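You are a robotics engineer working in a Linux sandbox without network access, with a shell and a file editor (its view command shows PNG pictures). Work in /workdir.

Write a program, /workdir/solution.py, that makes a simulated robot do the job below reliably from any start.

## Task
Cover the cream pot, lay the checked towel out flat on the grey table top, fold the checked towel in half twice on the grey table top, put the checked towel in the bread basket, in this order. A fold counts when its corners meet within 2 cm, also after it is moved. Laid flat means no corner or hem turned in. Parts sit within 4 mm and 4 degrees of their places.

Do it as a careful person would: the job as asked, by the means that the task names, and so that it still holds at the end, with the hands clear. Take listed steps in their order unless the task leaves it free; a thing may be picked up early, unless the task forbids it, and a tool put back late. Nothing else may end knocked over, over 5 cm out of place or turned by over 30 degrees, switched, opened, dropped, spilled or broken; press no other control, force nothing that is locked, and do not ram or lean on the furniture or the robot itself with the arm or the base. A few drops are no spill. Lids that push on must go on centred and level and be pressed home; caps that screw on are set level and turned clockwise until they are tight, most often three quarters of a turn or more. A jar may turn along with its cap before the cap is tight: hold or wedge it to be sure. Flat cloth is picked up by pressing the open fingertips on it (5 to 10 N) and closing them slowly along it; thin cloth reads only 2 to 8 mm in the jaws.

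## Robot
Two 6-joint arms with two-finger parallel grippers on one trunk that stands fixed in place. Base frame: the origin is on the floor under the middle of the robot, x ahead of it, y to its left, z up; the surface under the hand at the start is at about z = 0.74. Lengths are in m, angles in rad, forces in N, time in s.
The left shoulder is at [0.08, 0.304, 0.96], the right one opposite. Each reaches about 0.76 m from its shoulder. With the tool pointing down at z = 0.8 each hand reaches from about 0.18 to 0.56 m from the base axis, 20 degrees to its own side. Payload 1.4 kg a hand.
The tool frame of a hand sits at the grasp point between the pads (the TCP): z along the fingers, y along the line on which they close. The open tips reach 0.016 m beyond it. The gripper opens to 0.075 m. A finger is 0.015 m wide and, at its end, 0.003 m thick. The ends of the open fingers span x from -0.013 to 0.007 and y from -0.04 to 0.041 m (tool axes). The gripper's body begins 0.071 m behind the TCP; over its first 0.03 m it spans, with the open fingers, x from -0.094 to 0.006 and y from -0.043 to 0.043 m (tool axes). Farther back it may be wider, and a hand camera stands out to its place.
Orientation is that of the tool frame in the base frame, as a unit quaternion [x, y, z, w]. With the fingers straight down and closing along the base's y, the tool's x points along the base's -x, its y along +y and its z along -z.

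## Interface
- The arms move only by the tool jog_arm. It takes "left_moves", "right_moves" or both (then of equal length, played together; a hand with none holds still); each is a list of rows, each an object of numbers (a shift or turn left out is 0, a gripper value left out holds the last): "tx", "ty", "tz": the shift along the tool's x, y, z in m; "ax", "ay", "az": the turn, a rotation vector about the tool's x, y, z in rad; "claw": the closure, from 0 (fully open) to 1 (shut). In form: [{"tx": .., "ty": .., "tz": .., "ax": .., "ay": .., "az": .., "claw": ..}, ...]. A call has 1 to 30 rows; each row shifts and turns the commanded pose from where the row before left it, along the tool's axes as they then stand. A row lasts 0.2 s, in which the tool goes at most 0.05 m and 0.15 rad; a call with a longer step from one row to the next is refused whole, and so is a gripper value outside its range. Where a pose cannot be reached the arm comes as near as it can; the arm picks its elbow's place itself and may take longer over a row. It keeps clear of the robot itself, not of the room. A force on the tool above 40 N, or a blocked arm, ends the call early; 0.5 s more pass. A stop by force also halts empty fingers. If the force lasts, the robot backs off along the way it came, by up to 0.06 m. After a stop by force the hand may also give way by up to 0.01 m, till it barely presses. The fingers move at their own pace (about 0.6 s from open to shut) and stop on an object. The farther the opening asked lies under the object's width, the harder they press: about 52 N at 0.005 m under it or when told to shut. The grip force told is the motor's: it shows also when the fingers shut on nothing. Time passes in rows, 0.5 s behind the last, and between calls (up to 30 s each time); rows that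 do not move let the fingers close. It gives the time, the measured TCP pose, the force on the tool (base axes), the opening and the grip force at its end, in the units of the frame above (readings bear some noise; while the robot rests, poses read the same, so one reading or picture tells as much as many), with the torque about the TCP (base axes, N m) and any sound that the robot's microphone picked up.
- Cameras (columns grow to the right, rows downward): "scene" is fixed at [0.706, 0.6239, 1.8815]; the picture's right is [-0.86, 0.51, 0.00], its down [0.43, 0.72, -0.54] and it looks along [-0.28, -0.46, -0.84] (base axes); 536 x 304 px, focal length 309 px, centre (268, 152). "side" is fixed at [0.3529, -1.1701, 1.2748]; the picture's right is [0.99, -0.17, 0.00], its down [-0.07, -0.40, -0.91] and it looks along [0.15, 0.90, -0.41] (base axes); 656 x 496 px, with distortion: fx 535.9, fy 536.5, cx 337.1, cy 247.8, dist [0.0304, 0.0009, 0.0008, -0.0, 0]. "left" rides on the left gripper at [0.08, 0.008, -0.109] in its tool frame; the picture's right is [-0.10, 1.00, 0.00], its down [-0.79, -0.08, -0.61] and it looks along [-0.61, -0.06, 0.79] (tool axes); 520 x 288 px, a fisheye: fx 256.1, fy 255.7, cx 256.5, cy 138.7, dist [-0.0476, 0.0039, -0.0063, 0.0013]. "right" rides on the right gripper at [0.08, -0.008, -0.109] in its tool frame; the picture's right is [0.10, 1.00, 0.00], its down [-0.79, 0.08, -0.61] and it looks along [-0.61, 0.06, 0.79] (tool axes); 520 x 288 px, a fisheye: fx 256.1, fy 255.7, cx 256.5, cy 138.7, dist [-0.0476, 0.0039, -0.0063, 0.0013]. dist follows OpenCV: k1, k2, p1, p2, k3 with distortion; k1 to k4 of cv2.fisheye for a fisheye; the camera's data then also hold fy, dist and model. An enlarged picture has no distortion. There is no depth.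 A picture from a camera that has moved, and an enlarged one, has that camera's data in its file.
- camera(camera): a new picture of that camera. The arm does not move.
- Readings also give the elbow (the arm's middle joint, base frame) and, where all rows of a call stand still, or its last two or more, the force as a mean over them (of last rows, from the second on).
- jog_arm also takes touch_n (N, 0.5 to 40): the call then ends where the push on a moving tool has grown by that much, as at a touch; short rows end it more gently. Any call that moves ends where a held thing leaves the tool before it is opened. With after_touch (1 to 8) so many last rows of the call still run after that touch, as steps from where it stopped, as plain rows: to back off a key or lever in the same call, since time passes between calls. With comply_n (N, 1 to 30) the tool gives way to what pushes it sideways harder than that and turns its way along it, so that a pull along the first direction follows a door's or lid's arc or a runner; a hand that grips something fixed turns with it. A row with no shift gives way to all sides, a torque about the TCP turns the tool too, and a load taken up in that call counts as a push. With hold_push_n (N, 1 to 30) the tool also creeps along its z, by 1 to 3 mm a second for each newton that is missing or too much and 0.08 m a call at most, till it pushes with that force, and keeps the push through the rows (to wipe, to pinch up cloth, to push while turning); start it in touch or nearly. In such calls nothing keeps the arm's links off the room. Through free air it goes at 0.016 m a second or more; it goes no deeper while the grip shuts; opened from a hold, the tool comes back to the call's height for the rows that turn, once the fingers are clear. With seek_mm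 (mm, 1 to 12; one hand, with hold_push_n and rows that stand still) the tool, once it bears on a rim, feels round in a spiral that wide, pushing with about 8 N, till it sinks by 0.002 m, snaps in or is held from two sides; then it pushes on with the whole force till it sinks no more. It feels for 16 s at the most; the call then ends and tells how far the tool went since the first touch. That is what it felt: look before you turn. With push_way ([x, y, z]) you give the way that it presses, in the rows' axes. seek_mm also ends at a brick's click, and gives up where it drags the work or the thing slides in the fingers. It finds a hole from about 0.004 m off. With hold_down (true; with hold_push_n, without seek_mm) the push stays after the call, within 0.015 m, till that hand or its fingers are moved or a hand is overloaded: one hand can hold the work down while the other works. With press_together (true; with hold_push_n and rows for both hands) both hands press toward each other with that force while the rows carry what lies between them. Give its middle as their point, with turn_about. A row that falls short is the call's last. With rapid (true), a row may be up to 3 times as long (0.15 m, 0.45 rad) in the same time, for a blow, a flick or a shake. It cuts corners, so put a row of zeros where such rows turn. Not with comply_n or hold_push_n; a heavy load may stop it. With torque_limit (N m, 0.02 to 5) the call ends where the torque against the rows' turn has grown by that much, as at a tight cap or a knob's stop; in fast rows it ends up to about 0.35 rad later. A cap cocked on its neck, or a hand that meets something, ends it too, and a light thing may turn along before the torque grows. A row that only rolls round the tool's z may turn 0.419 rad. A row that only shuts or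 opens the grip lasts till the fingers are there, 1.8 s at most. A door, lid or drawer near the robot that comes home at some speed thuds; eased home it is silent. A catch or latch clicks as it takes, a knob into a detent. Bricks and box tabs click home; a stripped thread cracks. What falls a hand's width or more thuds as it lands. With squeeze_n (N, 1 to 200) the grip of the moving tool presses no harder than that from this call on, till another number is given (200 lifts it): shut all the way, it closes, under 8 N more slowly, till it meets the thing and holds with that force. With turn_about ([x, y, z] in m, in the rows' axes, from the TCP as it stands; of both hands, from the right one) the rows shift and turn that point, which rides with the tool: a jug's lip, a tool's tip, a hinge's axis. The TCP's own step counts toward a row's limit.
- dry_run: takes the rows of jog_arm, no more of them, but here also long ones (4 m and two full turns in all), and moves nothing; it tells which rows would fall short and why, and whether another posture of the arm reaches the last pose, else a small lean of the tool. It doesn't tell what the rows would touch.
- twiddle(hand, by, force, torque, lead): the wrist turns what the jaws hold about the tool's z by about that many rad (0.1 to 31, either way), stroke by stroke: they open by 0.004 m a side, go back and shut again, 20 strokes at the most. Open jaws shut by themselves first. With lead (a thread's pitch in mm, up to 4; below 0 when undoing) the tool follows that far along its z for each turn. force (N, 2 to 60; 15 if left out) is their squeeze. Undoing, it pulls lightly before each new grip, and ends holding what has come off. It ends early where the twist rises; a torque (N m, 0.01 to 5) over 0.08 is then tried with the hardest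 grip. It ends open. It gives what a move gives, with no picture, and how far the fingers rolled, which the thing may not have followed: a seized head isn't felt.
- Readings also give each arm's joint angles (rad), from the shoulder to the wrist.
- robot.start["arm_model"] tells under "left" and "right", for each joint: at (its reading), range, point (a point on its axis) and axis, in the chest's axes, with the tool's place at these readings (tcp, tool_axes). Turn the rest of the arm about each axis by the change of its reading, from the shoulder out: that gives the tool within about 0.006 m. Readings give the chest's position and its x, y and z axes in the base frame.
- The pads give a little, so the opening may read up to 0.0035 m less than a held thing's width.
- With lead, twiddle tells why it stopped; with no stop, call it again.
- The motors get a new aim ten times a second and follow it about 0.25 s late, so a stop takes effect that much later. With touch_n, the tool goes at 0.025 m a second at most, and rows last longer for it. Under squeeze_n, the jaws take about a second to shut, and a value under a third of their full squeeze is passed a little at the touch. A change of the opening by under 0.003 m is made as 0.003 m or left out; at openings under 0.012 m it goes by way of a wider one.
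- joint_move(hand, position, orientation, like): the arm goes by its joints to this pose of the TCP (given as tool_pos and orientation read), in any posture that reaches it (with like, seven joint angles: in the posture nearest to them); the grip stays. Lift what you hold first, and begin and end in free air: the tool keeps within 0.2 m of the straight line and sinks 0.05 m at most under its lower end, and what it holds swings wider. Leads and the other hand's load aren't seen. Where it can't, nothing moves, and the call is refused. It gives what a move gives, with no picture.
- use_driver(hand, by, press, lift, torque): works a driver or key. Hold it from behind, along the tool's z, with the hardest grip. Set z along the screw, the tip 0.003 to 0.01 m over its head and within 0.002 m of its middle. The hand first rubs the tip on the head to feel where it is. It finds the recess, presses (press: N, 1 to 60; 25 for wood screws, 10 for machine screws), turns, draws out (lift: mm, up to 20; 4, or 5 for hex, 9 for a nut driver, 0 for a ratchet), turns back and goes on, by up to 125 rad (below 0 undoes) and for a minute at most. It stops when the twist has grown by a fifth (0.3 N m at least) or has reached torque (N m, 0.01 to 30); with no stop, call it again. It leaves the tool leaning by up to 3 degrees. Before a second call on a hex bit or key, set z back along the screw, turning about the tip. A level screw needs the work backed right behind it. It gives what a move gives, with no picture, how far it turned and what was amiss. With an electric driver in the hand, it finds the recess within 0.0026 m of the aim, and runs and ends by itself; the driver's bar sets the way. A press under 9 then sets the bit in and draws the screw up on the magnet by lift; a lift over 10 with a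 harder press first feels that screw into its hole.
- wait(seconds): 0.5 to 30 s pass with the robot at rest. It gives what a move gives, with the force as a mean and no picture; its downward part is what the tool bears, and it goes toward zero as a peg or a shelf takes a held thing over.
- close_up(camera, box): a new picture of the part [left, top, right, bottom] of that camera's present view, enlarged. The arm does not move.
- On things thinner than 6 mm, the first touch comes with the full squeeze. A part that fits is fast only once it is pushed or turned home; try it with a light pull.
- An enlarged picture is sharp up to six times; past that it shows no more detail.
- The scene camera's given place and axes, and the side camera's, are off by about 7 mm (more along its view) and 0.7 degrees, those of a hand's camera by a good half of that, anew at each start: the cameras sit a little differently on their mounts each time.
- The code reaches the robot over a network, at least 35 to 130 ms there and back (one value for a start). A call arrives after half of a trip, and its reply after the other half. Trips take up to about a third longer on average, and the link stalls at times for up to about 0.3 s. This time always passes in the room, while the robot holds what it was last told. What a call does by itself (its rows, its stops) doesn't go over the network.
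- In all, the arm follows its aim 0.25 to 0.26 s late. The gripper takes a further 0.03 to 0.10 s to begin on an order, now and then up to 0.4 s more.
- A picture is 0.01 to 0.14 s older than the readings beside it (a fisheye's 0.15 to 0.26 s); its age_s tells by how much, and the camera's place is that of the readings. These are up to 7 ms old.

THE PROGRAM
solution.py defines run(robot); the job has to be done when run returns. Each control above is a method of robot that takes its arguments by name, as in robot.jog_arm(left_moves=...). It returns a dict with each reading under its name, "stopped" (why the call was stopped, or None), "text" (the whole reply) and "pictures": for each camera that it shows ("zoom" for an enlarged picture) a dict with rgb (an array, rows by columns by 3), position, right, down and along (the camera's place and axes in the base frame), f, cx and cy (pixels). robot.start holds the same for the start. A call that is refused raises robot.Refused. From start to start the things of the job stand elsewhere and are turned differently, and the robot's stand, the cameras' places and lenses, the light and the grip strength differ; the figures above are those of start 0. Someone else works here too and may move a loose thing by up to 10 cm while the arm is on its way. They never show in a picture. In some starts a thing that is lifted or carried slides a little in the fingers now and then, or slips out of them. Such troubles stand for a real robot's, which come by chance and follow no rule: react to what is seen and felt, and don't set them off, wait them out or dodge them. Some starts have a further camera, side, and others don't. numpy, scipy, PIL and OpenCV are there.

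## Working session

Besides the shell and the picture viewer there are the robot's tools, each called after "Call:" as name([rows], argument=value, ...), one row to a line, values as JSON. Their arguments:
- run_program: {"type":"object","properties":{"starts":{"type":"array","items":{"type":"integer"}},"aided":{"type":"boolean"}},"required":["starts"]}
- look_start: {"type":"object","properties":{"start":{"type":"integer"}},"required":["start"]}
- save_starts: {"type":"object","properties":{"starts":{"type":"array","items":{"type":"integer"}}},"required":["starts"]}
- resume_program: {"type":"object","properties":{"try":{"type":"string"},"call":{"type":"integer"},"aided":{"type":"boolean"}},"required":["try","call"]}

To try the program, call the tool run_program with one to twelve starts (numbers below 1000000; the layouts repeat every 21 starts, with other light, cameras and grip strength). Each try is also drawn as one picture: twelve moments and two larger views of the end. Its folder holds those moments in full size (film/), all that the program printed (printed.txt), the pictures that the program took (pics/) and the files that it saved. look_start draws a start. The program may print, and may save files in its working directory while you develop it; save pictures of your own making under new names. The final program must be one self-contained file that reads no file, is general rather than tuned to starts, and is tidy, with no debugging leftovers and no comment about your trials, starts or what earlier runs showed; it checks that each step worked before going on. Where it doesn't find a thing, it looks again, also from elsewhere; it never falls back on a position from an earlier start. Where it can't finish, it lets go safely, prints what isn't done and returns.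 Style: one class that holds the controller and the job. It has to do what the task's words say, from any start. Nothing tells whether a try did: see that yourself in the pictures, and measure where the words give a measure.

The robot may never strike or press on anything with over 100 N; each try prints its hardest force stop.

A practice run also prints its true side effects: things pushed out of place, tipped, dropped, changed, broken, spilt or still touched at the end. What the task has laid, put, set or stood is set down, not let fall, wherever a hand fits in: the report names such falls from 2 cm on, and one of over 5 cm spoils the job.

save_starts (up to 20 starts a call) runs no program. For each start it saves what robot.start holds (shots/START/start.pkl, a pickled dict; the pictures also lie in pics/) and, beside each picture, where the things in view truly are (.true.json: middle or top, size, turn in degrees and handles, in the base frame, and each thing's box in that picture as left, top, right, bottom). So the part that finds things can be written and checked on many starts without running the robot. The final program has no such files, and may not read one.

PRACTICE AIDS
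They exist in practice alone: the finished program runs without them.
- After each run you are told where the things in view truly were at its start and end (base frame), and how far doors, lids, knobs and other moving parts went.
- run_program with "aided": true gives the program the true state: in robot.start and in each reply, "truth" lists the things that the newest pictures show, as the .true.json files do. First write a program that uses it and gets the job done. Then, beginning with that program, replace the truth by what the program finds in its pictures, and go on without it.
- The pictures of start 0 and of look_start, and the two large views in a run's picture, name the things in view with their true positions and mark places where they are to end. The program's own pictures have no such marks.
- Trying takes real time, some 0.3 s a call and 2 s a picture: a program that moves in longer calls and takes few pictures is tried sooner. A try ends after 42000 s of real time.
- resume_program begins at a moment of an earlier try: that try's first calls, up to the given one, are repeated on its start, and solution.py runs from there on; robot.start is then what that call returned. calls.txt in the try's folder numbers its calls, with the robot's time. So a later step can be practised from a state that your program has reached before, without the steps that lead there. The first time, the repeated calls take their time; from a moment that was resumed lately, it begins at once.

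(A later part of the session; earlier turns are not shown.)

```bash
cd /workdir && cat src/20_camera.py src/25_things.py src/30_sight.py
```

```text
    # ------------------------------------------------------------------ cameras and their calibration

    def view_of(self, camera, picture):
        """A picture with its camera's pose, corrected if the camera rides on a hand."""
        view = dict(picture, camera=camera, axes=np.c_[picture["right"], picture["down"], picture["along"]])
        if camera in HANDS:
            offset, tilt = self.told_mount[camera]
            axes = Rotation.from_matrix(view["axes"] @ tilt.T).as_matrix()
            view.update(reading=(view["position"] - axes @ offset, axes), opening=self.opening(camera))
            self.locate(view)
        return view

    def locate(self, view):
        position, axes = view["tool"] = self.corrected(view["camera"], *view["reading"])
        offset, tilt = self.mount[view["camera"]]
        view.update(position=position + axes @ offset, axes=axes @ tilt)

    def look(self, camera, box=None):
        if box is None:
            return self.view_of(camera, self.robot.camera(camera=camera)["pictures"][camera])
        return self.view_of(camera, self.robot.close_up(camera=camera, box=box)["pictures"]["zoom"])

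    def look_at(self, hand, point, radius):
        """A hand's enlarged picture of what lies within a radius of a point."""
        view = dict(self.robot.start["pictures"][hand], camera=hand, reading=self.reading(hand))
        self.locate(view)
        size = np.array(view["rgb"].shape[1::-1])
        middle, half = np.clip(project(view, point[:3]), 0, size), radius * view["f"] / norm(point[:3] - view["position"])
        return self.look(hand, np.clip([middle - half, middle + half], 0, size).astype(int).ravel().tolist())

    def regard(self, hand, point, distance, swing=0.0):
        """Point the fingers at something from a distance, so that the camera sees it clear of them."""
        for lean in np.arange(0, 1, 0.05):
            place = np.r_[point[:3], bearing(point[:2] - SHOULDER[hand][:2]) + swing, lean, 0]
            place[:3] -= distance * axes_at(place)[:, 2]
            if self.orientation(hand, place, 0.1) is not None:
                break
        self.move({hand: [self.raised(hand), place]}, claw=0, rest=2)

    @staticmethod
    def gripper_in(views):
        """What stays dark in all of a hand's views: its own gripper and the rim of the lens."""
        light = np.percentile([view["rgb"].max(2) for view in views], 80, axis=0)
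        return light < 0.62 * np.median(light[:90, 130:390])

    @staticmethod
    def finger_peaks(gripper):
        """The two pixels at which the open fingers end."""
        labels = ndimage.label(gripper)[0]
        rows, columns = np.nonzero(labels[:200, 120:400] == np.bincount(labels[gripper]).argmax())
        peaks = []
        for half in (columns < 140, columns >= 140):
            top = half & (rows <= rows[half].min() + 1)
            peaks.append([120 + columns[top].mean(), rows[half].min() - 0.5])
        return np.array(peaks)

    @staticmethod
    def matches(views, grippers):
        """Rows of two views' numbers and their sight lines to one and the same feature."""
        sift = cv2.SIFT_create(900, contrastThreshold=0.015)
        features = []
        for view in views:
            grey = cv2.resize(cv2.cvtColor(view["rgb"], cv2.COLOR_RGB2GRAY), None, fx=2, fy=2, interpolation=cv2.INTER_CUBIC)
            free = ~ndimage.binary_dilation(grippers[view["camera"]], iterations=5)
            points, marks = sift.detectAndCompute(grey, cv2.resize(free.astype(np.uint8), None, fx=2, fy=2))
            pixels = (np.array([point.pt for point in points]) - 0.75) / 2
            features.append((sight_lines(view, pixels), np.sqrt(marks / marks.sum(1, keepdims=True))))
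        rows = []
        for first, second in itertools.combinations(range(len(views)), 2):
            (lines, marks), (other_lines, other_marks) = features[first], features[second]
            unlike = 1 - marks @ other_marks.T
            best, two = unlike.argmin(1), np.partition(unlike, 1, axis=1)
            sure = np.flatnonzero((two[:, 0] < 0.52 * two[:, 1]) & (unlike.argmin(0)[best] == np.arange(len(best))))
            if len(sure) >= 8:
                rows += [np.r_[first, second, lines[k], other_lines[best[k]]] for k in sure[::len(sure) // 60 + 1]]
        return np.array(rows).reshape(-1, 8)

    def calibrate(self, views):
        """Fit the joints' zero errors and the cameras' mounts so that sight lines to a feature meet.

        Returns the number of features that agree in the end.
        """
        own = {hand: [view for view in views if view["camera"] == hand] for hand in HANDS}
        grippers = {hand: self.gripper_in(own[hand]) for hand in HANDS}
        peaks = {hand: self.finger_peaks(grippers[hand]) for hand in HANDS}
        pairs = self.matches(views, grippers)
        first, second = pairs[:, :2].astype(int).T
        spread = np.r_[0.005, 0.01, 0.01, 0.05, 0.05, 0.05, [0.02] * 3, [0.003] * 3, [0.005] * 3]

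        def misses(guess):
            for hand, errors in zip(HANDS, guess.reshape(2, -1) * spread):
                self.joint_error[hand], self.base_error[hand] = errors[:6], errors[6:9]
                self.mount[hand] = self.told_mount[hand][0] + errors[9:12], self.told_mount[hand][1] @ turn(errors[12:])
            for view in views:
                self.locate(view)
            places, axes = (np.array([view[key] for view in views]) for key in ("position", "axes"))
            one = np.einsum("nij,nj->ni", axes[first], pairs[:, 2:5])
            two = np.einsum("nij,nj->ni", axes[second], pairs[:, 5:8])
            base = unit(places[second] - places[first])
            across = np.cross(base, one)
            return (across * two).sum(1) / np.hypot(norm(across), norm(np.cross(base, two))) * views[0]["f"]

        def cost(guess, scale):
            miss = misses(guess)
            terms = [0.6 * np.sign(miss) * np.sqrt(np.log1p((miss / scale)**2)), guess]
            for hand in HANDS:
                view = own[hand][0]
                seen = project(view, view["tool"][0] + FINGER_PEAKS @ view["tool"][1].T) - peaks[hand]
                drift = np.mean([view["tool"][0] - view["reading"][0] for view in own[hand]], 0)
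                terms += [3 * np.tanh(seen.ravel() / 6) * 2, drift / 0.002]
            return np.concatenate(terms)

        guess = np.zeros(2 * len(spread))
        for scale in (8, 2, 0.6):
            guess = least_squares(cost, guess, args=(scale,), max_nfev=7).x
        return int((abs(misses(guess)) < 1).sum())

    def survey(self):
        """Look over the table from several postures with both hands, calibrate on these views and find the things."""
        views = []
        for rise in (0, 0.04, 0.08):
            for x, y, z, heading, lean in ((0.33, 0.3, 1.03, 1.2, 0), (0.3, 0.3, 1.06, -0.2, 0.25), (0.43, 0.17, 1.07, -0.5, 0.6),
                                           (0.43, 0.14, 0.93, 0.1, 0.3), (0.41, 0.33, 0.93, -0.7, 0.3), (0.29, 0.22, 0.94, -0.3, 0.35),
                                           (0.33, 0.22, 0.99, 0.1, 0), (0.35, 0.24, 1.02, -1.4, 0)):
                self.move({hand: [[x, (y + rise) * SIDE[hand], z + rise / 2, heading * SIDE[hand], lean, 0]] for hand in HANDS}, claw=0, rest=2)
                views += [self.look(hand) for hand in HANDS]
            agreeing = self.calibrate(views[-32:])
            self.note("calibrated", agreeing)
            shown = views[-16:] + [self.look("scene")]
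            self.pot, self.lid = self.blue_things(views[-16:])
            if agreeing > 150 and self.find_table(shown) and self.find_basket(shown) and self.lid is not None:
                self.find_board(shown)
                self.centre = np.clip(self.on_table(np.array([0.4, 0.0]))[1], 0.29, 0.345)
                self.lane = max(-0.17, self.abreast(0.35))
                return
        raise RuntimeError("the table, the basket or the pot is not to be seen")

    # ------------------------------------------------------------------ finding the table, the basket, the pot and its lid

    @staticmethod
    def blueness(view):
        logs = np.log(cv2.GaussianBlur(view["rgb"].astype(np.float32), (0, 0), 0.8) + 6)
        return logs[..., 2] - logs[..., 0]

    def blue_in(self, view, margin):
        """The pixels that are bluer than the grey things by a margin."""
        blue = self.blueness(view)
        lit = view["rgb"][..., 2] > 0.42 * np.median(view["rgb"][..., 2][abs(blue - 0.1) < 0.25])
        return lit & (blue > np.median(blue[abs(blue - 0.1) < 0.25]) + margin)

    def mapped(self, view, values, height):
        """A picture's values laid on the map at some height, and where the picture shows the map at all."""
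        pixels = project(view, at_height(GRID, height)).astype(np.float32)
        seen = cv2.remap(1 - self.hidden(view), pixels, None, cv2.INTER_NEAREST) > 0
        return cv2.remap(values.astype(np.float32), pixels, None, cv2.INTER_LINEAR, borderMode=cv2.BORDER_REPLICATE), seen

    def find_rectangle(self, views, height, half, belongs, guess, reach):
        """Middle and turn of a rectangle, and how well it shows.

        belongs tells, from 0 to 1, which points are of it, given their blueness and lightness beside the table's.
        """
        votes, weights = 0, 0.2
        for view in views:
            blue, seen = self.mapped(view, self.blueness(view), height)
            light = self.mapped(view, np.log(view["rgb"].mean(2) + 6), height)[0]
            bare = seen & (norm(GRID - [0.5, 0.05]) < 0.2) & (abs(blue - 0.15) < 0.35)
            if bare.sum() > 500:
                weight = seen * (0.3 / norm(at_height(GRID, height) - view["position"]))
                vote = belongs(blue - np.median(blue[bare]), light - np.median(light[bare]))
                # What stands high enlarges a thing in some views, so a vote against counts more.
                weight *= 2 - 1.5 * vote
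                votes, weights = votes + weight * (2 * vote - 1), weights + weight
        sides = np.repeat(1j**np.arange(4), 24)
        outline = sides * (1 + 1j * np.tile(np.linspace(-0.85, 0.85, 24), 4))
        outline = outline.real * half[0] + 1j * outline.imag * half[1]
        best, lever = np.array(guess, float), np.array([1, 1, 1 / max(half)])
        for step in (0.02, 0.005, 0.001):
            blurred = ndimage.gaussian_filter(votes / weights, (0.4 * step + 0.002) / CELL)
            poses = best + np.array(list(itertools.product(*(np.arange(-far, far + 1e-6, size) for far, size in zip(reach, step * lever)))))
            scores = 0
            for sign in (1, -1):
                points = poses[:, :1] + 1j * poses[:, 1:2] + np.exp(1j * poses[:, 2:]) * (outline - sign * (step + 0.004) * sides)
                scores += sign * on_map(blurred, np.stack([points.real, points.imag], -1)).mean(1) / 2
            best, reach = poses[scores.argmax()], 1.2 * step * lever
        return best, scores.max()

    def find_table(self, views):
        pose, shown = self.find_rectangle(views, TABLE_Z, TABLE_HALF, lambda blue, light: np.exp(-(blue / 0.11)**2 - (light / 0.9)**4), [0.6, 0, 0], [0.2, 0.5, 1])
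        self.table_middle, self.table_turn = pose[:2], pose[2]
        self.note("table", pose, round(shown, 2))
        return shown > 0.1

    def find_wooden(self, views, height, half, guess, reach):
        """A wooden rectangle's pose, its corners on the table, and whether it shows."""
        pose, shown = self.find_rectangle(views, height, half, lambda blue, _: np.clip(-2 * blue - 0.3, 0, 1), np.r_[guess, self.table_turn], reach)
        return pose, self.on_table(pose[:2] + (SIGNS * half) @ np.array([way(pose[2]), across(way(pose[2]))])), shown > 0.15

    def find_basket(self, views):
        pose, corners, shows = self.find_wooden(views, BASKET_TOP, BASKET_HALF, self.spot(-0.05, 0), [0.25, 0.5, 0.8])
        self.note("basket", pose, shows)
        if shows:
            self.basket, self.basket_edge = pose, corners[:, 1].max()
        return shows

    def find_board(self, views):
        pose, corners, shows = self.find_wooden(views, TABLE_Z + 0.006, BOARD_HALF, self.pot[:2], [0.06, 0.1, 0.45])
        self.board = pose if shows else np.r_[self.pot[:2] + BOARD_HALF[1] / 2 * across(way(self.table_turn)), self.table_turn]
        self.board_edge = corners[:, 0].min() if shows else self.on_table(self.pot)[0] - BOARD_HALF[0]
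        self.note("board", pose, self.board_edge, shows)

    def agreed(self, views, masks, height, radius):
        """How well the views agree, for each point of the map, that a disc at some height lies within their masks."""
        maps = [self.mapped(view, mask, height) for view, mask in zip(views, masks)]
        share = sum(values * seen for values, seen in maps) / np.maximum(sum(seen for _, seen in maps), 2)
        return cv2.filter2D(share**2, -1, disc(radius) / disc(radius).sum())

    def blue_things(self, views):
        """Rough poses of the pot and of its lid, from where all views agree on solid blue or on cream within blue."""
        blues = [self.blue_in(view, 0.35) for view in views]
        solids = [blue.astype(np.uint8) for blue in blues]
        for solid in solids:
            for contour in cv2.findContours(solid, cv2.RETR_EXTERNAL, cv2.CHAIN_APPROX_SIMPLE)[0]:
                cv2.fillConvexPoly(solid, cv2.convexHull(contour), 1)
        low, high = (self.agreed(views, solids, height, 0.028) for height in (TABLE_Z + 0.017, POT_RIM - 0.012))
        cream = low * self.agreed(views, [solid & ~blue for solid, blue in zip(solids, blues)], POT_RIM - 0.008, 0.016)
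        is_open = cream.max() > 0.15
        best = np.unravel_index((low * high + 3 * is_open * cream).argmax(), low.shape)
        pot = np.r_[GRID[best], POT_RIM, 0, 0]
        if high[best] < 0.15:
            return None, None
        if not is_open:
            return pot, pot.copy()
        others = [solid & ~silhouette(view, round_body(POT, pot)) for view, solid in zip(views, solids)]
        low = self.agreed(views, others, TABLE_Z + 0.017, 0.028) * (norm(GRID - pot[:2]) > 0.06)
        self.note("blue", pot[:2], GRID.reshape(-1, 2)[low.argmax()], np.array([high[best], cream.max(), low.max()]))
        return pot, np.r_[GRID.reshape(-1, 2)[low.argmax()], TABLE_Z + 0.013, 0, 0] if low.max() > 0.3 else None

    def fit_round(self, views, shape, guess, tilting, rising=0.01, cover=None):
        """Fit a round blue thing to its outlines. Returns its pose and the share of the outlines that fits.

        The first ring shows badly, so an outline counts only where another ring is outermost.
        tilting and rising tell how unsure the guess is; cover holds the points of a thing in front.
        """
        ways = way(np.linspace(0, 2 * np.pi, 48, endpoint=False))
        spread = np.r_[0.02, 0.02, rising, tilting, tilting, [0.002 * (len(views) > 1)] * 3 * len(views)]
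        scales = [view["f"] / norm(view["position"] - guess[:3]) for view in views]
        covers = [self.hidden(view) > 0 if cover is None else ndimage.binary_dilation(silhouette(view, cover), iterations=6) for view in views]
        masks = []
        for view, covered in zip(views, covers):
            patches = ndimage.label(ndimage.binary_opening(self.blue_in(view, 0.27) & ~covered, iterations=2))[0]
            inside = patches[silhouette(view, round_body(shape, guess))]
            masks.append((patches > 0) & np.isin(patches, np.flatnonzero(np.bincount(inside) > 0.03 * len(inside))))

        def bodies(errors):
            return round_body(shape, guess + (errors * spread)[:5]) + (errors * spread)[5:].reshape(-1, 1, 1, 3)

        def misses(errors):
            return np.concatenate([((project(view, body) @ ways).max((0, 1)) - bound)[usable] / scale
                                   for view, body, scale, (bound, usable) in zip(views, bodies(errors), scales, bounds)])

        def cost(errors, margin):
            miss = misses(errors)
            return np.r_[np.sign(miss) * np.sqrt(np.log1p((6 * miss / margin)**2)), errors]

        errors = np.zeros(len(spread))
        for margin in (0.015, 0.012, 0.008, 0.005, 0.003):
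            bounds = []
            for view, mask, covered, body, scale in zip(views, masks, covers, bodies(errors), scales):
                blot = np.argwhere(mask & (ndimage.distance_transform_edt(~silhouette(view, body)) < margin * scale))[:, ::-1]
                if len(blot) < 100:
                    return guess, 0.0
                pixels = project(view, body).reshape(-1, 2)
                outermost = (pixels @ ways).argmax(0)
                in_sight = ndimage.map_coordinates(ndimage.binary_erosion(~covered, iterations=3), pixels[outermost].T[::-1], order=0)
                bounds.append(((blot @ ways).max(0) + 0.5, in_sight & (outermost >= body.shape[1])))
            errors = least_squares(cost, errors, args=(margin,), max_nfev=15).x
        return guess + (errors * spread)[:5], (abs(misses(errors)) < 0.0012).sum() / max(len(misses(errors)), 14 * len(views))

    # ------------------------------------------------------------------ seeing the towel

    def hidden(self, view, for_cloth=False):
        """The pixels of a hand's view that show its own gripper or, when looking for cloth, the pot."""
        height, width = view["rgb"].shape[:2]
        if view["camera"] not in HANDS:
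            return np.zeros((height, width), np.uint8)
        position, axes = view["tool"]
        lines = sight_lines(view, np.stack(np.meshgrid(np.arange(width), np.arange(height)), -1)) @ view["axes"].T @ axes
        lens = (view["position"] - position) @ axes
        hits = lens + lines * (FINGERTIP[2] - lens[2]) / np.maximum(lines[..., 2:], 0.01)
        back, aside = 0.01 - hits[..., 0], abs(hits[..., 1]) - view["opening"] / 2
        mask = ((back > 0) & (aside > -0.004 - 0.1 * back) & (aside < 0.009 + 1.25 * back) | (back > 0.09)).astype(np.uint8)
        if for_cloth and (self.pot[:3] - view["position"]) @ view["axes"][:, 2] > 0.06:
            mask |= silhouette(view, round_body(((0.046, -0.06), (0.046, 0.01), (0.02, 0.04)), self.pot))
        return mask

    def from_above(self, views):
        """A map of the table's log colours, less those of its bare top, and where they were seen."""
        points = at_height(GRID, TABLE_Z)
        inside = (abs(self.on_table(GRID)) < TABLE_HALF + 0.03).all(-1)
        colours, nearest = np.zeros(points.shape, np.float32), np.full(inside.shape, 0.8)
        for view in views:
            pixels = project(view, points).astype(np.float32)
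            logs = np.log(cv2.GaussianBlur(view["rgb"].astype(np.float32), (0, 0), 1.2) + 6)
            logs = cv2.remap(logs, pixels, None, cv2.INTER_LINEAR, borderMode=cv2.BORDER_REPLICATE)
            seen = inside & (cv2.remap(1 - self.hidden(view, True), pixels, None, cv2.INTER_NEAREST) > 0)
            seen &= logs.max(-1) > np.median(logs[seen]) - 0.9
            blue = logs[..., 2] - logs[..., 0]
            change = cv2.blur(abs(blue - cv2.blur(blue, (15, 15))), (9, 9))
            bare = seen & (change <= np.percentile(change[seen], 15))
            distance = norm(points - view["position"])
            better = seen & (distance < nearest)
            colours[better], nearest[better] = logs[better] - np.median(logs[bare], axis=0), distance[better]
        return colours, nearest < 0.8

    def towel_in(self, views):
        """The towel's outline on the map, with its area, its corners and the lie of its checks."""
        colours, seen = self.from_above(views)
        tint, blue = colours @ [0.75, -2, 1.25], colours @ [-1, 0, 1]
        stripes = cv2.morphologyEx(((tint > 0.05) & (blue > 0.02)).astype(np.uint8), cv2.MORPH_OPEN, disc(0.002))
        white = (blue < -0.04) & (blue > -0.3) & (colours[..., 0] > -0.1) & (cv2.dilate(stripes, disc(0.016)) > 0)
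        top = (abs(self.on_table(GRID)) < TABLE_HALF - 0.003).all(-1)
        mask = (cv2.morphologyEx(stripes * top, cv2.MORPH_CLOSE, disc(0.014)) | white) * top
        mask = cv2.morphologyEx(cv2.morphologyEx(mask, cv2.MORPH_CLOSE, disc(0.004)), cv2.MORPH_OPEN, disc(0.002))
        labels = ndimage.label(ndimage.binary_fill_holes(mask))[0]
        votes = np.bincount(labels[(blue > 0.3) & (labels > 0)], minlength=1)
        if votes.max() < 40:
            raise RuntimeError("the towel is not in view")
        mask = labels == votes.argmax()
        along, both, aside = (ndimage.gaussian_filter(np.clip(tint, -0.1, 0.3), 2.5, order) for order in ((2, 0), (1, 1), (0, 2)))
        bend = (along - aside + 2j * both) * mask
        weave = ndimage.gaussian_filter(bend**2, 6) / (ndimage.gaussian_filter(abs(bend)**2, 6) + 1e-7)
        towel = SimpleNamespace(mask=mask, seen=seen, colours=colours, blue=blue, weave=weave, points=GRID[mask],
                                area=mask.sum() * CELL**2 / (TOWEL_LONG * TOWEL_SHORT))
        towel.corners = self.corners_of(towel)
        return towel

    def corners_of(self, towel):
        """The points of an outline, each with its tip, the way into the cloth and how like a hemmed corner it is."""
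        window = disc(0.03).astype(np.float32)
        share = cv2.filter2D((towel.mask | ~towel.seen).astype(np.float32), -1, window / window.sum())
        share = np.where(towel.mask & ~ndimage.binary_erosion(towel.mask), share, 1)
        corners = []
        for index in np.argwhere((share < 0.39) & (share == ndimage.minimum_filter(share, 21))):
            tip = GRID[tuple(index)]
            inward = unit(towel.points[norm(towel.points - tip) < 0.04].mean(0) - tip)
            weave = on_map(towel.weave, tip + np.outer([0.025, 0.04, 0.055], inward)).mean()
            likeness = -(weave * np.exp(-4j * bearing(inward))).real - 10 * max(abs(share[tuple(index)] - 0.26) - 0.02, 0)
            free = self.off_basket(tip) > 0.025 and (abs(self.on_table(tip + 0.02 * inward)) < TABLE_HALF).all()
            if free and all(norm(corner.tip - tip) > 0.02 for corner in corners):
                corners.append(SimpleNamespace(tip=tip, inward=inward, likeness=likeness))
        return corners

    def overlook(self, aside=None):
        """Look across the working part of the table, each hand from its own side."""
        aside, views = self.centre if aside is None else aside, []
        limits = self.on_table(np.array([[0.4, -0.46], [0.4, 0.48]]))[:, 1]
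        for lean in (-0.05, 0.33):
            self.move({hand: [self.raised(hand), self.station(hand, -0.19, np.clip(aside + 0.22 * SIDE[hand], *limits), 0.3, -1.4 * SIDE[hand], lean)]
                       for hand in HANDS}, claw=0, rest=2)
            views += [self.look(hand, WIDE_BOX) for hand in HANDS]
        return self.towel_in(views)

    def view_down(self, hand, point, distance=0.2):
        """A hand's wide picture of the table round a point."""
        self.regard(hand, at_height(point, TABLE_Z), distance)
        return self.look(hand, WIDE_BOX)

    def find_towel(self):
        """Look for the towel on the working part of the table and, failing that, in the basket and farther out."""
        with contextlib.suppress(RuntimeError):
            return self.overlook()
        views = []
        for hand, point in (("right", self.basket), ("right", self.spot(0, 0)), ("left", self.spot(0.05, 0.35))):
            self.park(OTHER[hand])
            views.append(self.view_down(hand, point, 0.25))
        return self.towel_in(views)

    @staticmethod
    def outermost(towel, points, direction):
        """The one of some points of the towel that lies farthest in a direction, taken as a corner."""
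        tip = points[(points @ direction).argmax()]
        return SimpleNamespace(tip=tip, inward=unit(towel.points[norm(towel.points - tip) < 0.04].mean(0) - tip), likeness=0)

    def same_corner(self, towel, corner):
        """A corner as a new look at the towel shows it."""
        found = [seen for seen in towel.corners if norm(seen.tip - corner.tip) < 0.05]
        if found:
            return min(found, key=lambda seen: norm(seen.tip - corner.tip))
        near = towel.points[norm(towel.points - corner.tip) < 0.08]
        if len(near) < 200:
            raise RuntimeError("the corner is not where it was")
        return self.outermost(towel, near, -corner.inward)

    @staticmethod
    def rectangle_of(towel):
        """The corners of the rectangle round the towel, and how far the cloth stays off each."""
        box = cv2.boxPoints(cv2.minAreaRect(towel.points.astype(np.float32))).astype(float)
        return box, np.array([norm(towel.points - corner).min() for corner in box])
```

```bash
cd /workdir && cat src/devtail.py build.sh v.sh tmp/base.py tmp/e8.py; ls runs 2>/dev/null | tail; ls | head -50
```

```text
# ======== development harness
import pickle, sys, time, traceback
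np.set_printoptions(precision=3, suppress=True, linewidth=200)
class Logged:
    def __init__(s, robot):
        s._r = robot; s.start = robot.start; s.Refused = robot.Refused; s.log = [('start', {}, robot.start)]; s.th = {}; s.t0 = time.time(); s.t = 0
        s.note(robot.start)
    def note(s, r):
        for t in r.get('truth', []): s.th[t['name']] = t
        s.t = r.get('time_s', s.t)
    def __getattr__(s, n):
        def f(**k):
            try: r = getattr(s._r, n)(**k)
            except s.Refused as e:
                s.say('REFUSED', n, list(k), str(e)[:200])
                if 'push_way' not in k: raise RuntimeError('refused')
                k.pop('push_way')
                try: r = getattr(s._r, n)(**k)
                except s.Refused: k.pop('hold_push_n'); r = getattr(s._r, n)(**k)
            s.log.append((n, k, r)); s.note(r)
            odd = [q + ': ' + str(v)[:150] for q, v in r.items() if 'reach' in q or q == 'stopped' and v or 'sound' in q or 'heard' in q]
            if odd: s.say('!!', *odd)
            return r
        return f
    def say(s, *a): print('[%d %.0fs %.0fr]' % (len(s.log) - 1, s.t, time.time() - s.t0), *a, flush=True)
    def towel(s, tag=''):
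        t = s.th.get('checked towel')
        if t: s.say(tag, 'towel', np.array(t['own_corners']).tolist(), t['lies_open'], t['top_z']); return np.array(t['own_corners'])
def dev_zoom(J, cam, P, rad):
    if cam not in J.robot.start.get('pictures', {}): v = J.look(cam)
    else: v = J.view_of(cam, J.robot.start['pictures'][cam])
    H, W = v['rgb'].shape[:2]; u = project(v, P); d = rad * v['f'] / norm(np.array(P) - v['position']); u = np.clip(u, 5, [W - 5, H - 5])
    return J.look(cam, [int(max(0, u[0] - d)), int(max(0, u[1] - d)), int(min(W, u[0] + d)), int(min(H, u[1] + d))])
def packed(log):
    pack = lambda p: {**p, 'rgb': cv2.imencode('.jpg', p['rgb'][..., ::-1], [cv2.IMWRITE_JPEG_QUALITY, 96, cv2.IMWRITE_JPEG_SAMPLING_FACTOR, cv2.IMWRITE_JPEG_SAMPLING_FACTOR_444])[1].tobytes()}
    return [(n, k, {**r, 'pictures': {c: pack(p) for c, p in r.get('pictures', {}).items()}}) for n, k, r in log]
def run(robot):
    out = sys.stdout; sys.stdout = open('out.txt', 'w'); R = Logged(robot)
    try: experiment(R)
    except Exception: traceback.print_exc(file=sys.stdout); print(traceback.format_exc()[-80:], file=out)
    finally: R.say('end'); sys.stdout.close(); sys.stdout = out; pickle.dump(packed(R.log), open('log.pkl', 'wb'))
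#!/bin/bash
cd /workdir; cat src/[0-9]*.py src/devtail.py "$@" > solution.py; python3 -m py_compile solution.py; date
#!/bin/bash
cd /workdir; echo "V=$2" > tmp/v.py; ./build.sh tmp/st.py tmp/base.py tmp/pp.py tmp/v.py $1
LAYOUTS={0: [0.564, 0.436, 0.345, -0.363], 1: [0.595, 0.196, 0.45, -0.518], 2: [0.734, 0.29, 0.483, -0.496], 3: [0.275, 0.726, 0.716, 0.027], 4: [0.647, 0.035, 0.401, -0.687], 5: [0.607, 0.198, 0.441, -0.519], 6: [0.656, 0.304, 0.441, -0.395], 7: [0.681, 0.192, 0.45, -0.525], 8: [0.641, 0.042, 0.395, -0.688], 9: [0.695, 0.303, 0.41, -0.423], 10: [0.6, 0.283, 0.445, -0.453], 11: [0.622, 0.21, 0.439, -0.56], 12: [0.605, 0.341, 0.373, -0.436], 13: [0.579, 0.261, 0.391, -0.447], 14: [0.693, 0.396, 0.41, -0.324], 15: [0.497, 0.336, 0.304, -0.402], 16: [0.645, 0.432, 0.44, -0.322], 17: [0.695, 0.179, 0.441, -0.586], 18: [0.593, 0.278, 0.345, -0.514], 19: [0.643, 0.276, 0.379, -0.512], 20: [0.655, 0.297, 0.413, -0.448]}
def layout(R):
    k=np.array(R.th['sour cream lid']['centre'][:2]+R.th['basket']['top'][:2]); return min(LAYOUTS,key=lambda s:norm(k-LAYOUTS[s]))
def setup(R):
    J=TowelJob(R)
    def note(*a):
        R.say(*a); th=R.th
        if a[0]=='table' and 'grey table top' in th: T=th['grey table top']; R.say('  ERR',(a[1]-np.r_[T['top'][:2],np.radians(T['yaw']+90)])*[1000,1000,57.3])
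        if a[0]=='basket' and 'basket' in th: T=th['basket']; R.say('  ERR',(a[1]-np.r_[T['top'][:2],np.radians(T['yaw']+90)])*[1000,1000,57.3])
        if a[0] in('inspected','lid held') and 'sour cream lid' in th: R.say('  TRUE',th['sour cream pot']['centre'],th['sour cream lid']['centre'],th['sour cream lid']['tilt'])
        if a[0] in('hanging','laid','TROUBLE','shot','shot2'):
            P=at_height(J.spot(-0.17,J.centre),0.8)
            if a[0]=='shot2':
                H=[J.fingertips(h) for h in HANDS if J.holds(h)]; P=np.mean(H,0) if H else np.mean(fresh(J,R),0); P[2]=(P[2]+.74)/2
            dev_zoom(J,'side' if a[0] in('shot2','hanging') and 'side' in R.start['pictures'] and not(a[0]=='shot2' and P[1]<-.3 and P[1]*R.start['pictures']['side']['position'][1]>0) else 'scene',P,0.4 if a[0]!='shot2' else 0.25); R.towel()
        if a[0]=='setting':
            for h in a[1:]: R.say(h,J.fingertips(h))
    J.note=note
    return J
def gaps(R,tag,pairs):
    C=R.towel(); R.say('GAP',tag,[((C[a]-C[b])*1000).round().tolist() for a,b in pairs])
def fresh(J,R):
    if not any(t['name']=='checked towel' for t in R.log[-1][2].get('truth',[])): J.look('scene')
    return np.array(R.th['checked towel']['own_corners'])
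KEYS='joint_error base_error mount table_middle table_turn pot lid basket basket_edge board board_edge centre lane'.split()
def keep(J): pickle.dump({k:getattr(J,k) for k in KEYS},open('job.pkl','wb'))
def restore(R):
    now=R.wait(seconds=0.5); R.camera(camera='scene'); t0=R.start['time_s']
    s=min(STATES,key=lambda s:min(abs(t-t0)+1000*norm(np.array(p)-now['left_tool_pos']) for t,p in STATES[s][2])); st,d,_=STATES[s]
    R.start={**st,'pictures':{c:{**p,'rgb':np.zeros(p['rgb'],np.uint8)} for c,p in st['pictures'].items()}}
    J=setup(R); J.floor={'left':-.002,'right':V.get('floor',0.)}; J.__dict__.update(d); J.state=now
    if J.board is None: J.board=np.r_[J.spot(J.board_edge+.047,.355),J.table_turn]; J.lane=max(-.17,J.abreast(.35))
    keep(J); pickle.dump(R.start,open('start.pkl','wb'))
    for h in HANDS: J.take_stock(h)
    R.say('restored',s); return J,s
class Late(Exception): pass
def mm(x): return (np.array(x)*1000).round().astype(int).tolist()
def pairs(C): return [mm(C[a]-C[b]) for a,b in ((0,3),(1,2),(0,1),(2,3))]
def worst(C,two):
    D=norm((C[:,None]-C)[...,:2]); return round(1000*(D.max() if two else np.sort(D,1)[:,1].max()))
def experiment(R):
    J=setup(R); n=layout(R); R.say('layout',n); base=J.note
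    def note(*a):
        if a[0]=='folded':
            towel=a[1]; C=fresh(J,R); R.say('FOLDED',round(towel.area,3),(a[2]*1000).round(1),'WORST',worst(C,towel.area<.4),'GAP',pairs(C))
            dev_zoom(J,'scene',at_height(towel.points.mean(0),.75),.27 if towel.area>.4 else .17)
            return
        if a[0]=='ridge':
            for h in a[1:]: J.look(h)
            R.say('RIDGE',[round(J.opening(h),4) for h in a[1:]],[J.fingertips(h) for h in a[1:]]); R.towel(); return
        if a[0]=='shot2':
            H=[J.fingertips(h) for h in HANDS if J.holds(h)]
            if H and a[1] in('hangs','down','drawn','tilted'):
                P=np.mean(H,0); P[2]=(P[2]+.74)/2
                for cam in ('side','scene'):
                    if cam in R.start['pictures']: dev_zoom(J,cam,P,.27 if len(H)>1 and a[1]!='tilted' else .2)
            C=fresh(J,R); R.say(*a,'gaps',pairs(C),'at',mm(C),mm(H)); return
        if a[0]=='hanging': return
        base(*a)
        if a[0]=='flat?':
            C=fresh(J,R); R.say('  TRUE sides',(norm(C-np.roll(C,1,0))*1000).round(),'z',((C[:,2]-.74)*1000).round(),'x',(J.on_table(C)[:,0]*1000).round())
        if a[0]=='COVERED': keep(J)
        if a[0]=='ROUND' and R.t>LIMIT: raise Late()
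    J.note=note
    try:
        J.work(); R.say('DONE'); J.survey=lambda:None; J.cover_pot=lambda:None
        while R.t<LIMIT-260: J.work(); R.say('DONE')
    except Late: pass
    except SETBACKS as e: R.say('NOT DONE',e,traceback.format_exc()[-600:]); J.come_to_rest()
LIMIT=860
067_start150
067_start153
067_start155
067_start156
067_start157
067_start158
067_start160
067_start161
067_start165
067_start166
MUJOCO_LOG.TXT
__pycache__
build.sh
dev.py
mont.py
pics
runs
shots
solution.py
src
src_010
src_013
src_015
src_016
src_023
src_024
src_028
src_033
src_034
src_038
src_046
src_054
src_056
src_058
src_060
src_061
src_063
src_067
src_old
start0
tmp
v.sh
```

```bash
cd /workdir && grep -n -E "FOLDED|drawn|scooped|TROUBLE|DONE|in basket|basket" runs/067_start155/out.txt | cut -c1-330 | head -50; cat tmp/z.py; cat tmp/yy.py
```

```text
6:[25 20s 116r] basket [ 0.387 -0.689 -0.089] True
43:[106 160s 1029r] TROUBLE the towel lies out of reach
107:[261 398s 2715r] FOLDED 0.521 [ 7.5 16.7] WORST 6 GAP [[5, -4, 1], [-3, -3, 2], [22, -474, -1], [-14, 473, 0]]
122:[296 455s 3341r] shot2 drawn gaps [[2, -6, -2], [0, -6, 0], [5, 0, -5], [-3, 0, 3]] at [[485, 108, 741], [480, 108, 746], [480, 114, 746], [483, 114, 743]] [[381, -83, 768]]
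125:[305 466s 3400r] FOLDED 0.263 [ 8.  16.6] WORST 8 GAP [[2, -6, -2], [0, -6, 1], [5, 0, -5], [-3, 0, 2]]
126:[314 481s 3438r] basket [ 0.386 -0.697 -0.122] True
128:[319 491s 3481r] scooped 0.0032
129:[323 498s 3561r] shot2 drawn gaps [[3, -7, 3], [-1, 0, 5], [10, -9, -2], [-6, 2, 0]] at [[717, -521, 748], [707, -512, 750], [708, -512, 745], [714, -514, 745]] [[564, -591, 875]]
130:[326 501s 3603r] shot2 drawn gaps [[-13, 2, 0], [50, 108, 10], [-74, -108, -10], [11, 2, 0]] at [[513, -878, 741], [587, -770, 751], [537, -878, 741], [526, -880, 741]] [[490, -771, 899]]
131:[329 505s 3705r] shot2 drawn gaps [[-8, -2, -3], [9, 112, 3], [-20, -121, -7], [3, 7, 1]] at [[483, -810, 751], [503, -689, 758], [494, -801, 755], [491, -808, 754]] [[326, -690, 768]]
134:[334 511s 3770r] FOLDED 0.283 [19.1 18.6] WORST 122 GAP [[-9, -1, -2], [5, 113, 4], [-16, -121, -7], [2, 7, 1]]
135:[335 511s 3772r] in basket -0.0038125138074302234
138:[342 524s 3807r] DONE
152:[384 600s 4284r] TROUBLE the towel has slipped from the jaws
229:[558 865s 6029r] FOLDED 0.525 [ 7. 18.] WORST 10 GAP [[2, 7, 6], [9, 5, 5], [2, 474, -1], [-9, -472, 2]]
240:[584 906s 6302r] TROUBLE the towel has slipped from the jaws
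"""raw pictures: z.py RUN COLS s:calls (a call means the latest picture at or before it)"""
import sys; sys.path.insert(0,'.')
from dev import *
ims=[]; cols=int(sys.argv[2])
for a in sys.argv[3:]:
    s,ii=a.split(':'); L=log(f'{sys.argv[1]}_start{s}')
    for i in map(int,ii.split(',')):
        j=max(q for q in range(1,i+1) if L[q][0] in('camera','close_up')); P=L[j][2]['pictures']; p=P.get('zoom') or P[L[j][1]['camera']]
        im=p['rgb'][...,::-1].copy(); ims.append(label(im,f"{s}:{j} {L[j][1]['camera']}"))
os.path.exists('tmp/m.png') and os.remove('tmp/m.png'); mont(ims,'tmp/m.png',cols,1560//cols)
"""yy.py RUN_START COLS [from [to]]: all fixed-camera zooms and plain hand pictures"""
import sys; sys.path.insert(0,'.')
from dev import *
ims=[]; cols=int(sys.argv[2]); lo,hi=(list(map(int,sys.argv[3:]))+[0,9999][len(sys.argv)-3:])
for run in sys.argv[1].split(','):
  for i,(n,k,r) in enumerate(log(run)):
    if lo<=i<=hi and (n=='close_up' and k['camera'] not in S.HANDS or n=='camera' and k['camera'] in S.HANDS):
        im=r['pictures']['zoom' if n=='close_up' else k['camera']]['rgb'][...,::-1].copy()
        if n=='camera': im=im[:,70:450].copy()
        ims.append(label(im,str(i)))
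mont(ims,'tmp/m.png',cols,1560//cols)
```

```bash
cd /workdir && OMP_NUM_THREADS=1 python3 tmp/yy.py 067_start155 3 318 336; sed -n 125,136p runs/067_start155/out.txt | cut -c1-600
```

```text
[305 466s 3400r] FOLDED 0.263 [ 8.  16.6] WORST 8 GAP [[2, -6, -2], [0, -6, 1], [5, 0, -5], [-3, 0, 2]]
[314 481s 3438r] basket [ 0.386 -0.697 -0.122] True
[314 481s 3438r]   ERR [-8.997 -9.496 -0.965]
[319 491s 3481r] scooped 0.0032
[323 498s 3561r] shot2 drawn gaps [[3, -7, 3], [-1, 0, 5], [10, -9, -2], [-6, 2, 0]] at [[717, -521, 748], [707, -512, 750], [708, -512, 745], [714, -514, 745]] [[564, -591, 875]]
[326 501s 3603r] shot2 drawn gaps [[-13, 2, 0], [50, 108, 10], [-74, -108, -10], [11, 2, 0]] at [[513, -878, 741], [587, -770, 751], [537, -878, 741], [526, -880, 741]] [[490, -771, 899]]
[329 505s 3705r] shot2 drawn gaps [[-8, -2, -3], [9, 112, 3], [-20, -121, -7], [3, 7, 1]] at [[483, -810, 751], [503, -689, 758], [494, -801, 755], [491, -808, 754]] [[326, -690, 768]]
[330 506s 3725r] setting right
[330 506s 3725r] right [ 0.317 -0.689  0.768]
[334 511s 3770r] FOLDED 0.283 [19.1 18.6] WORST 122 GAP [[-9, -1, -2], [5, 113, 4], [-16, -121, -7], [2, 7, 1]]
[335 511s 3772r] in basket -0.0038125138074302234
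[341 521s 3798r] inspected [ 0.58  -0.068  0.801 -0.     0.   ] [ 0.582 -0.079  0.804 -0.006 -0.033] 1 1.0
```

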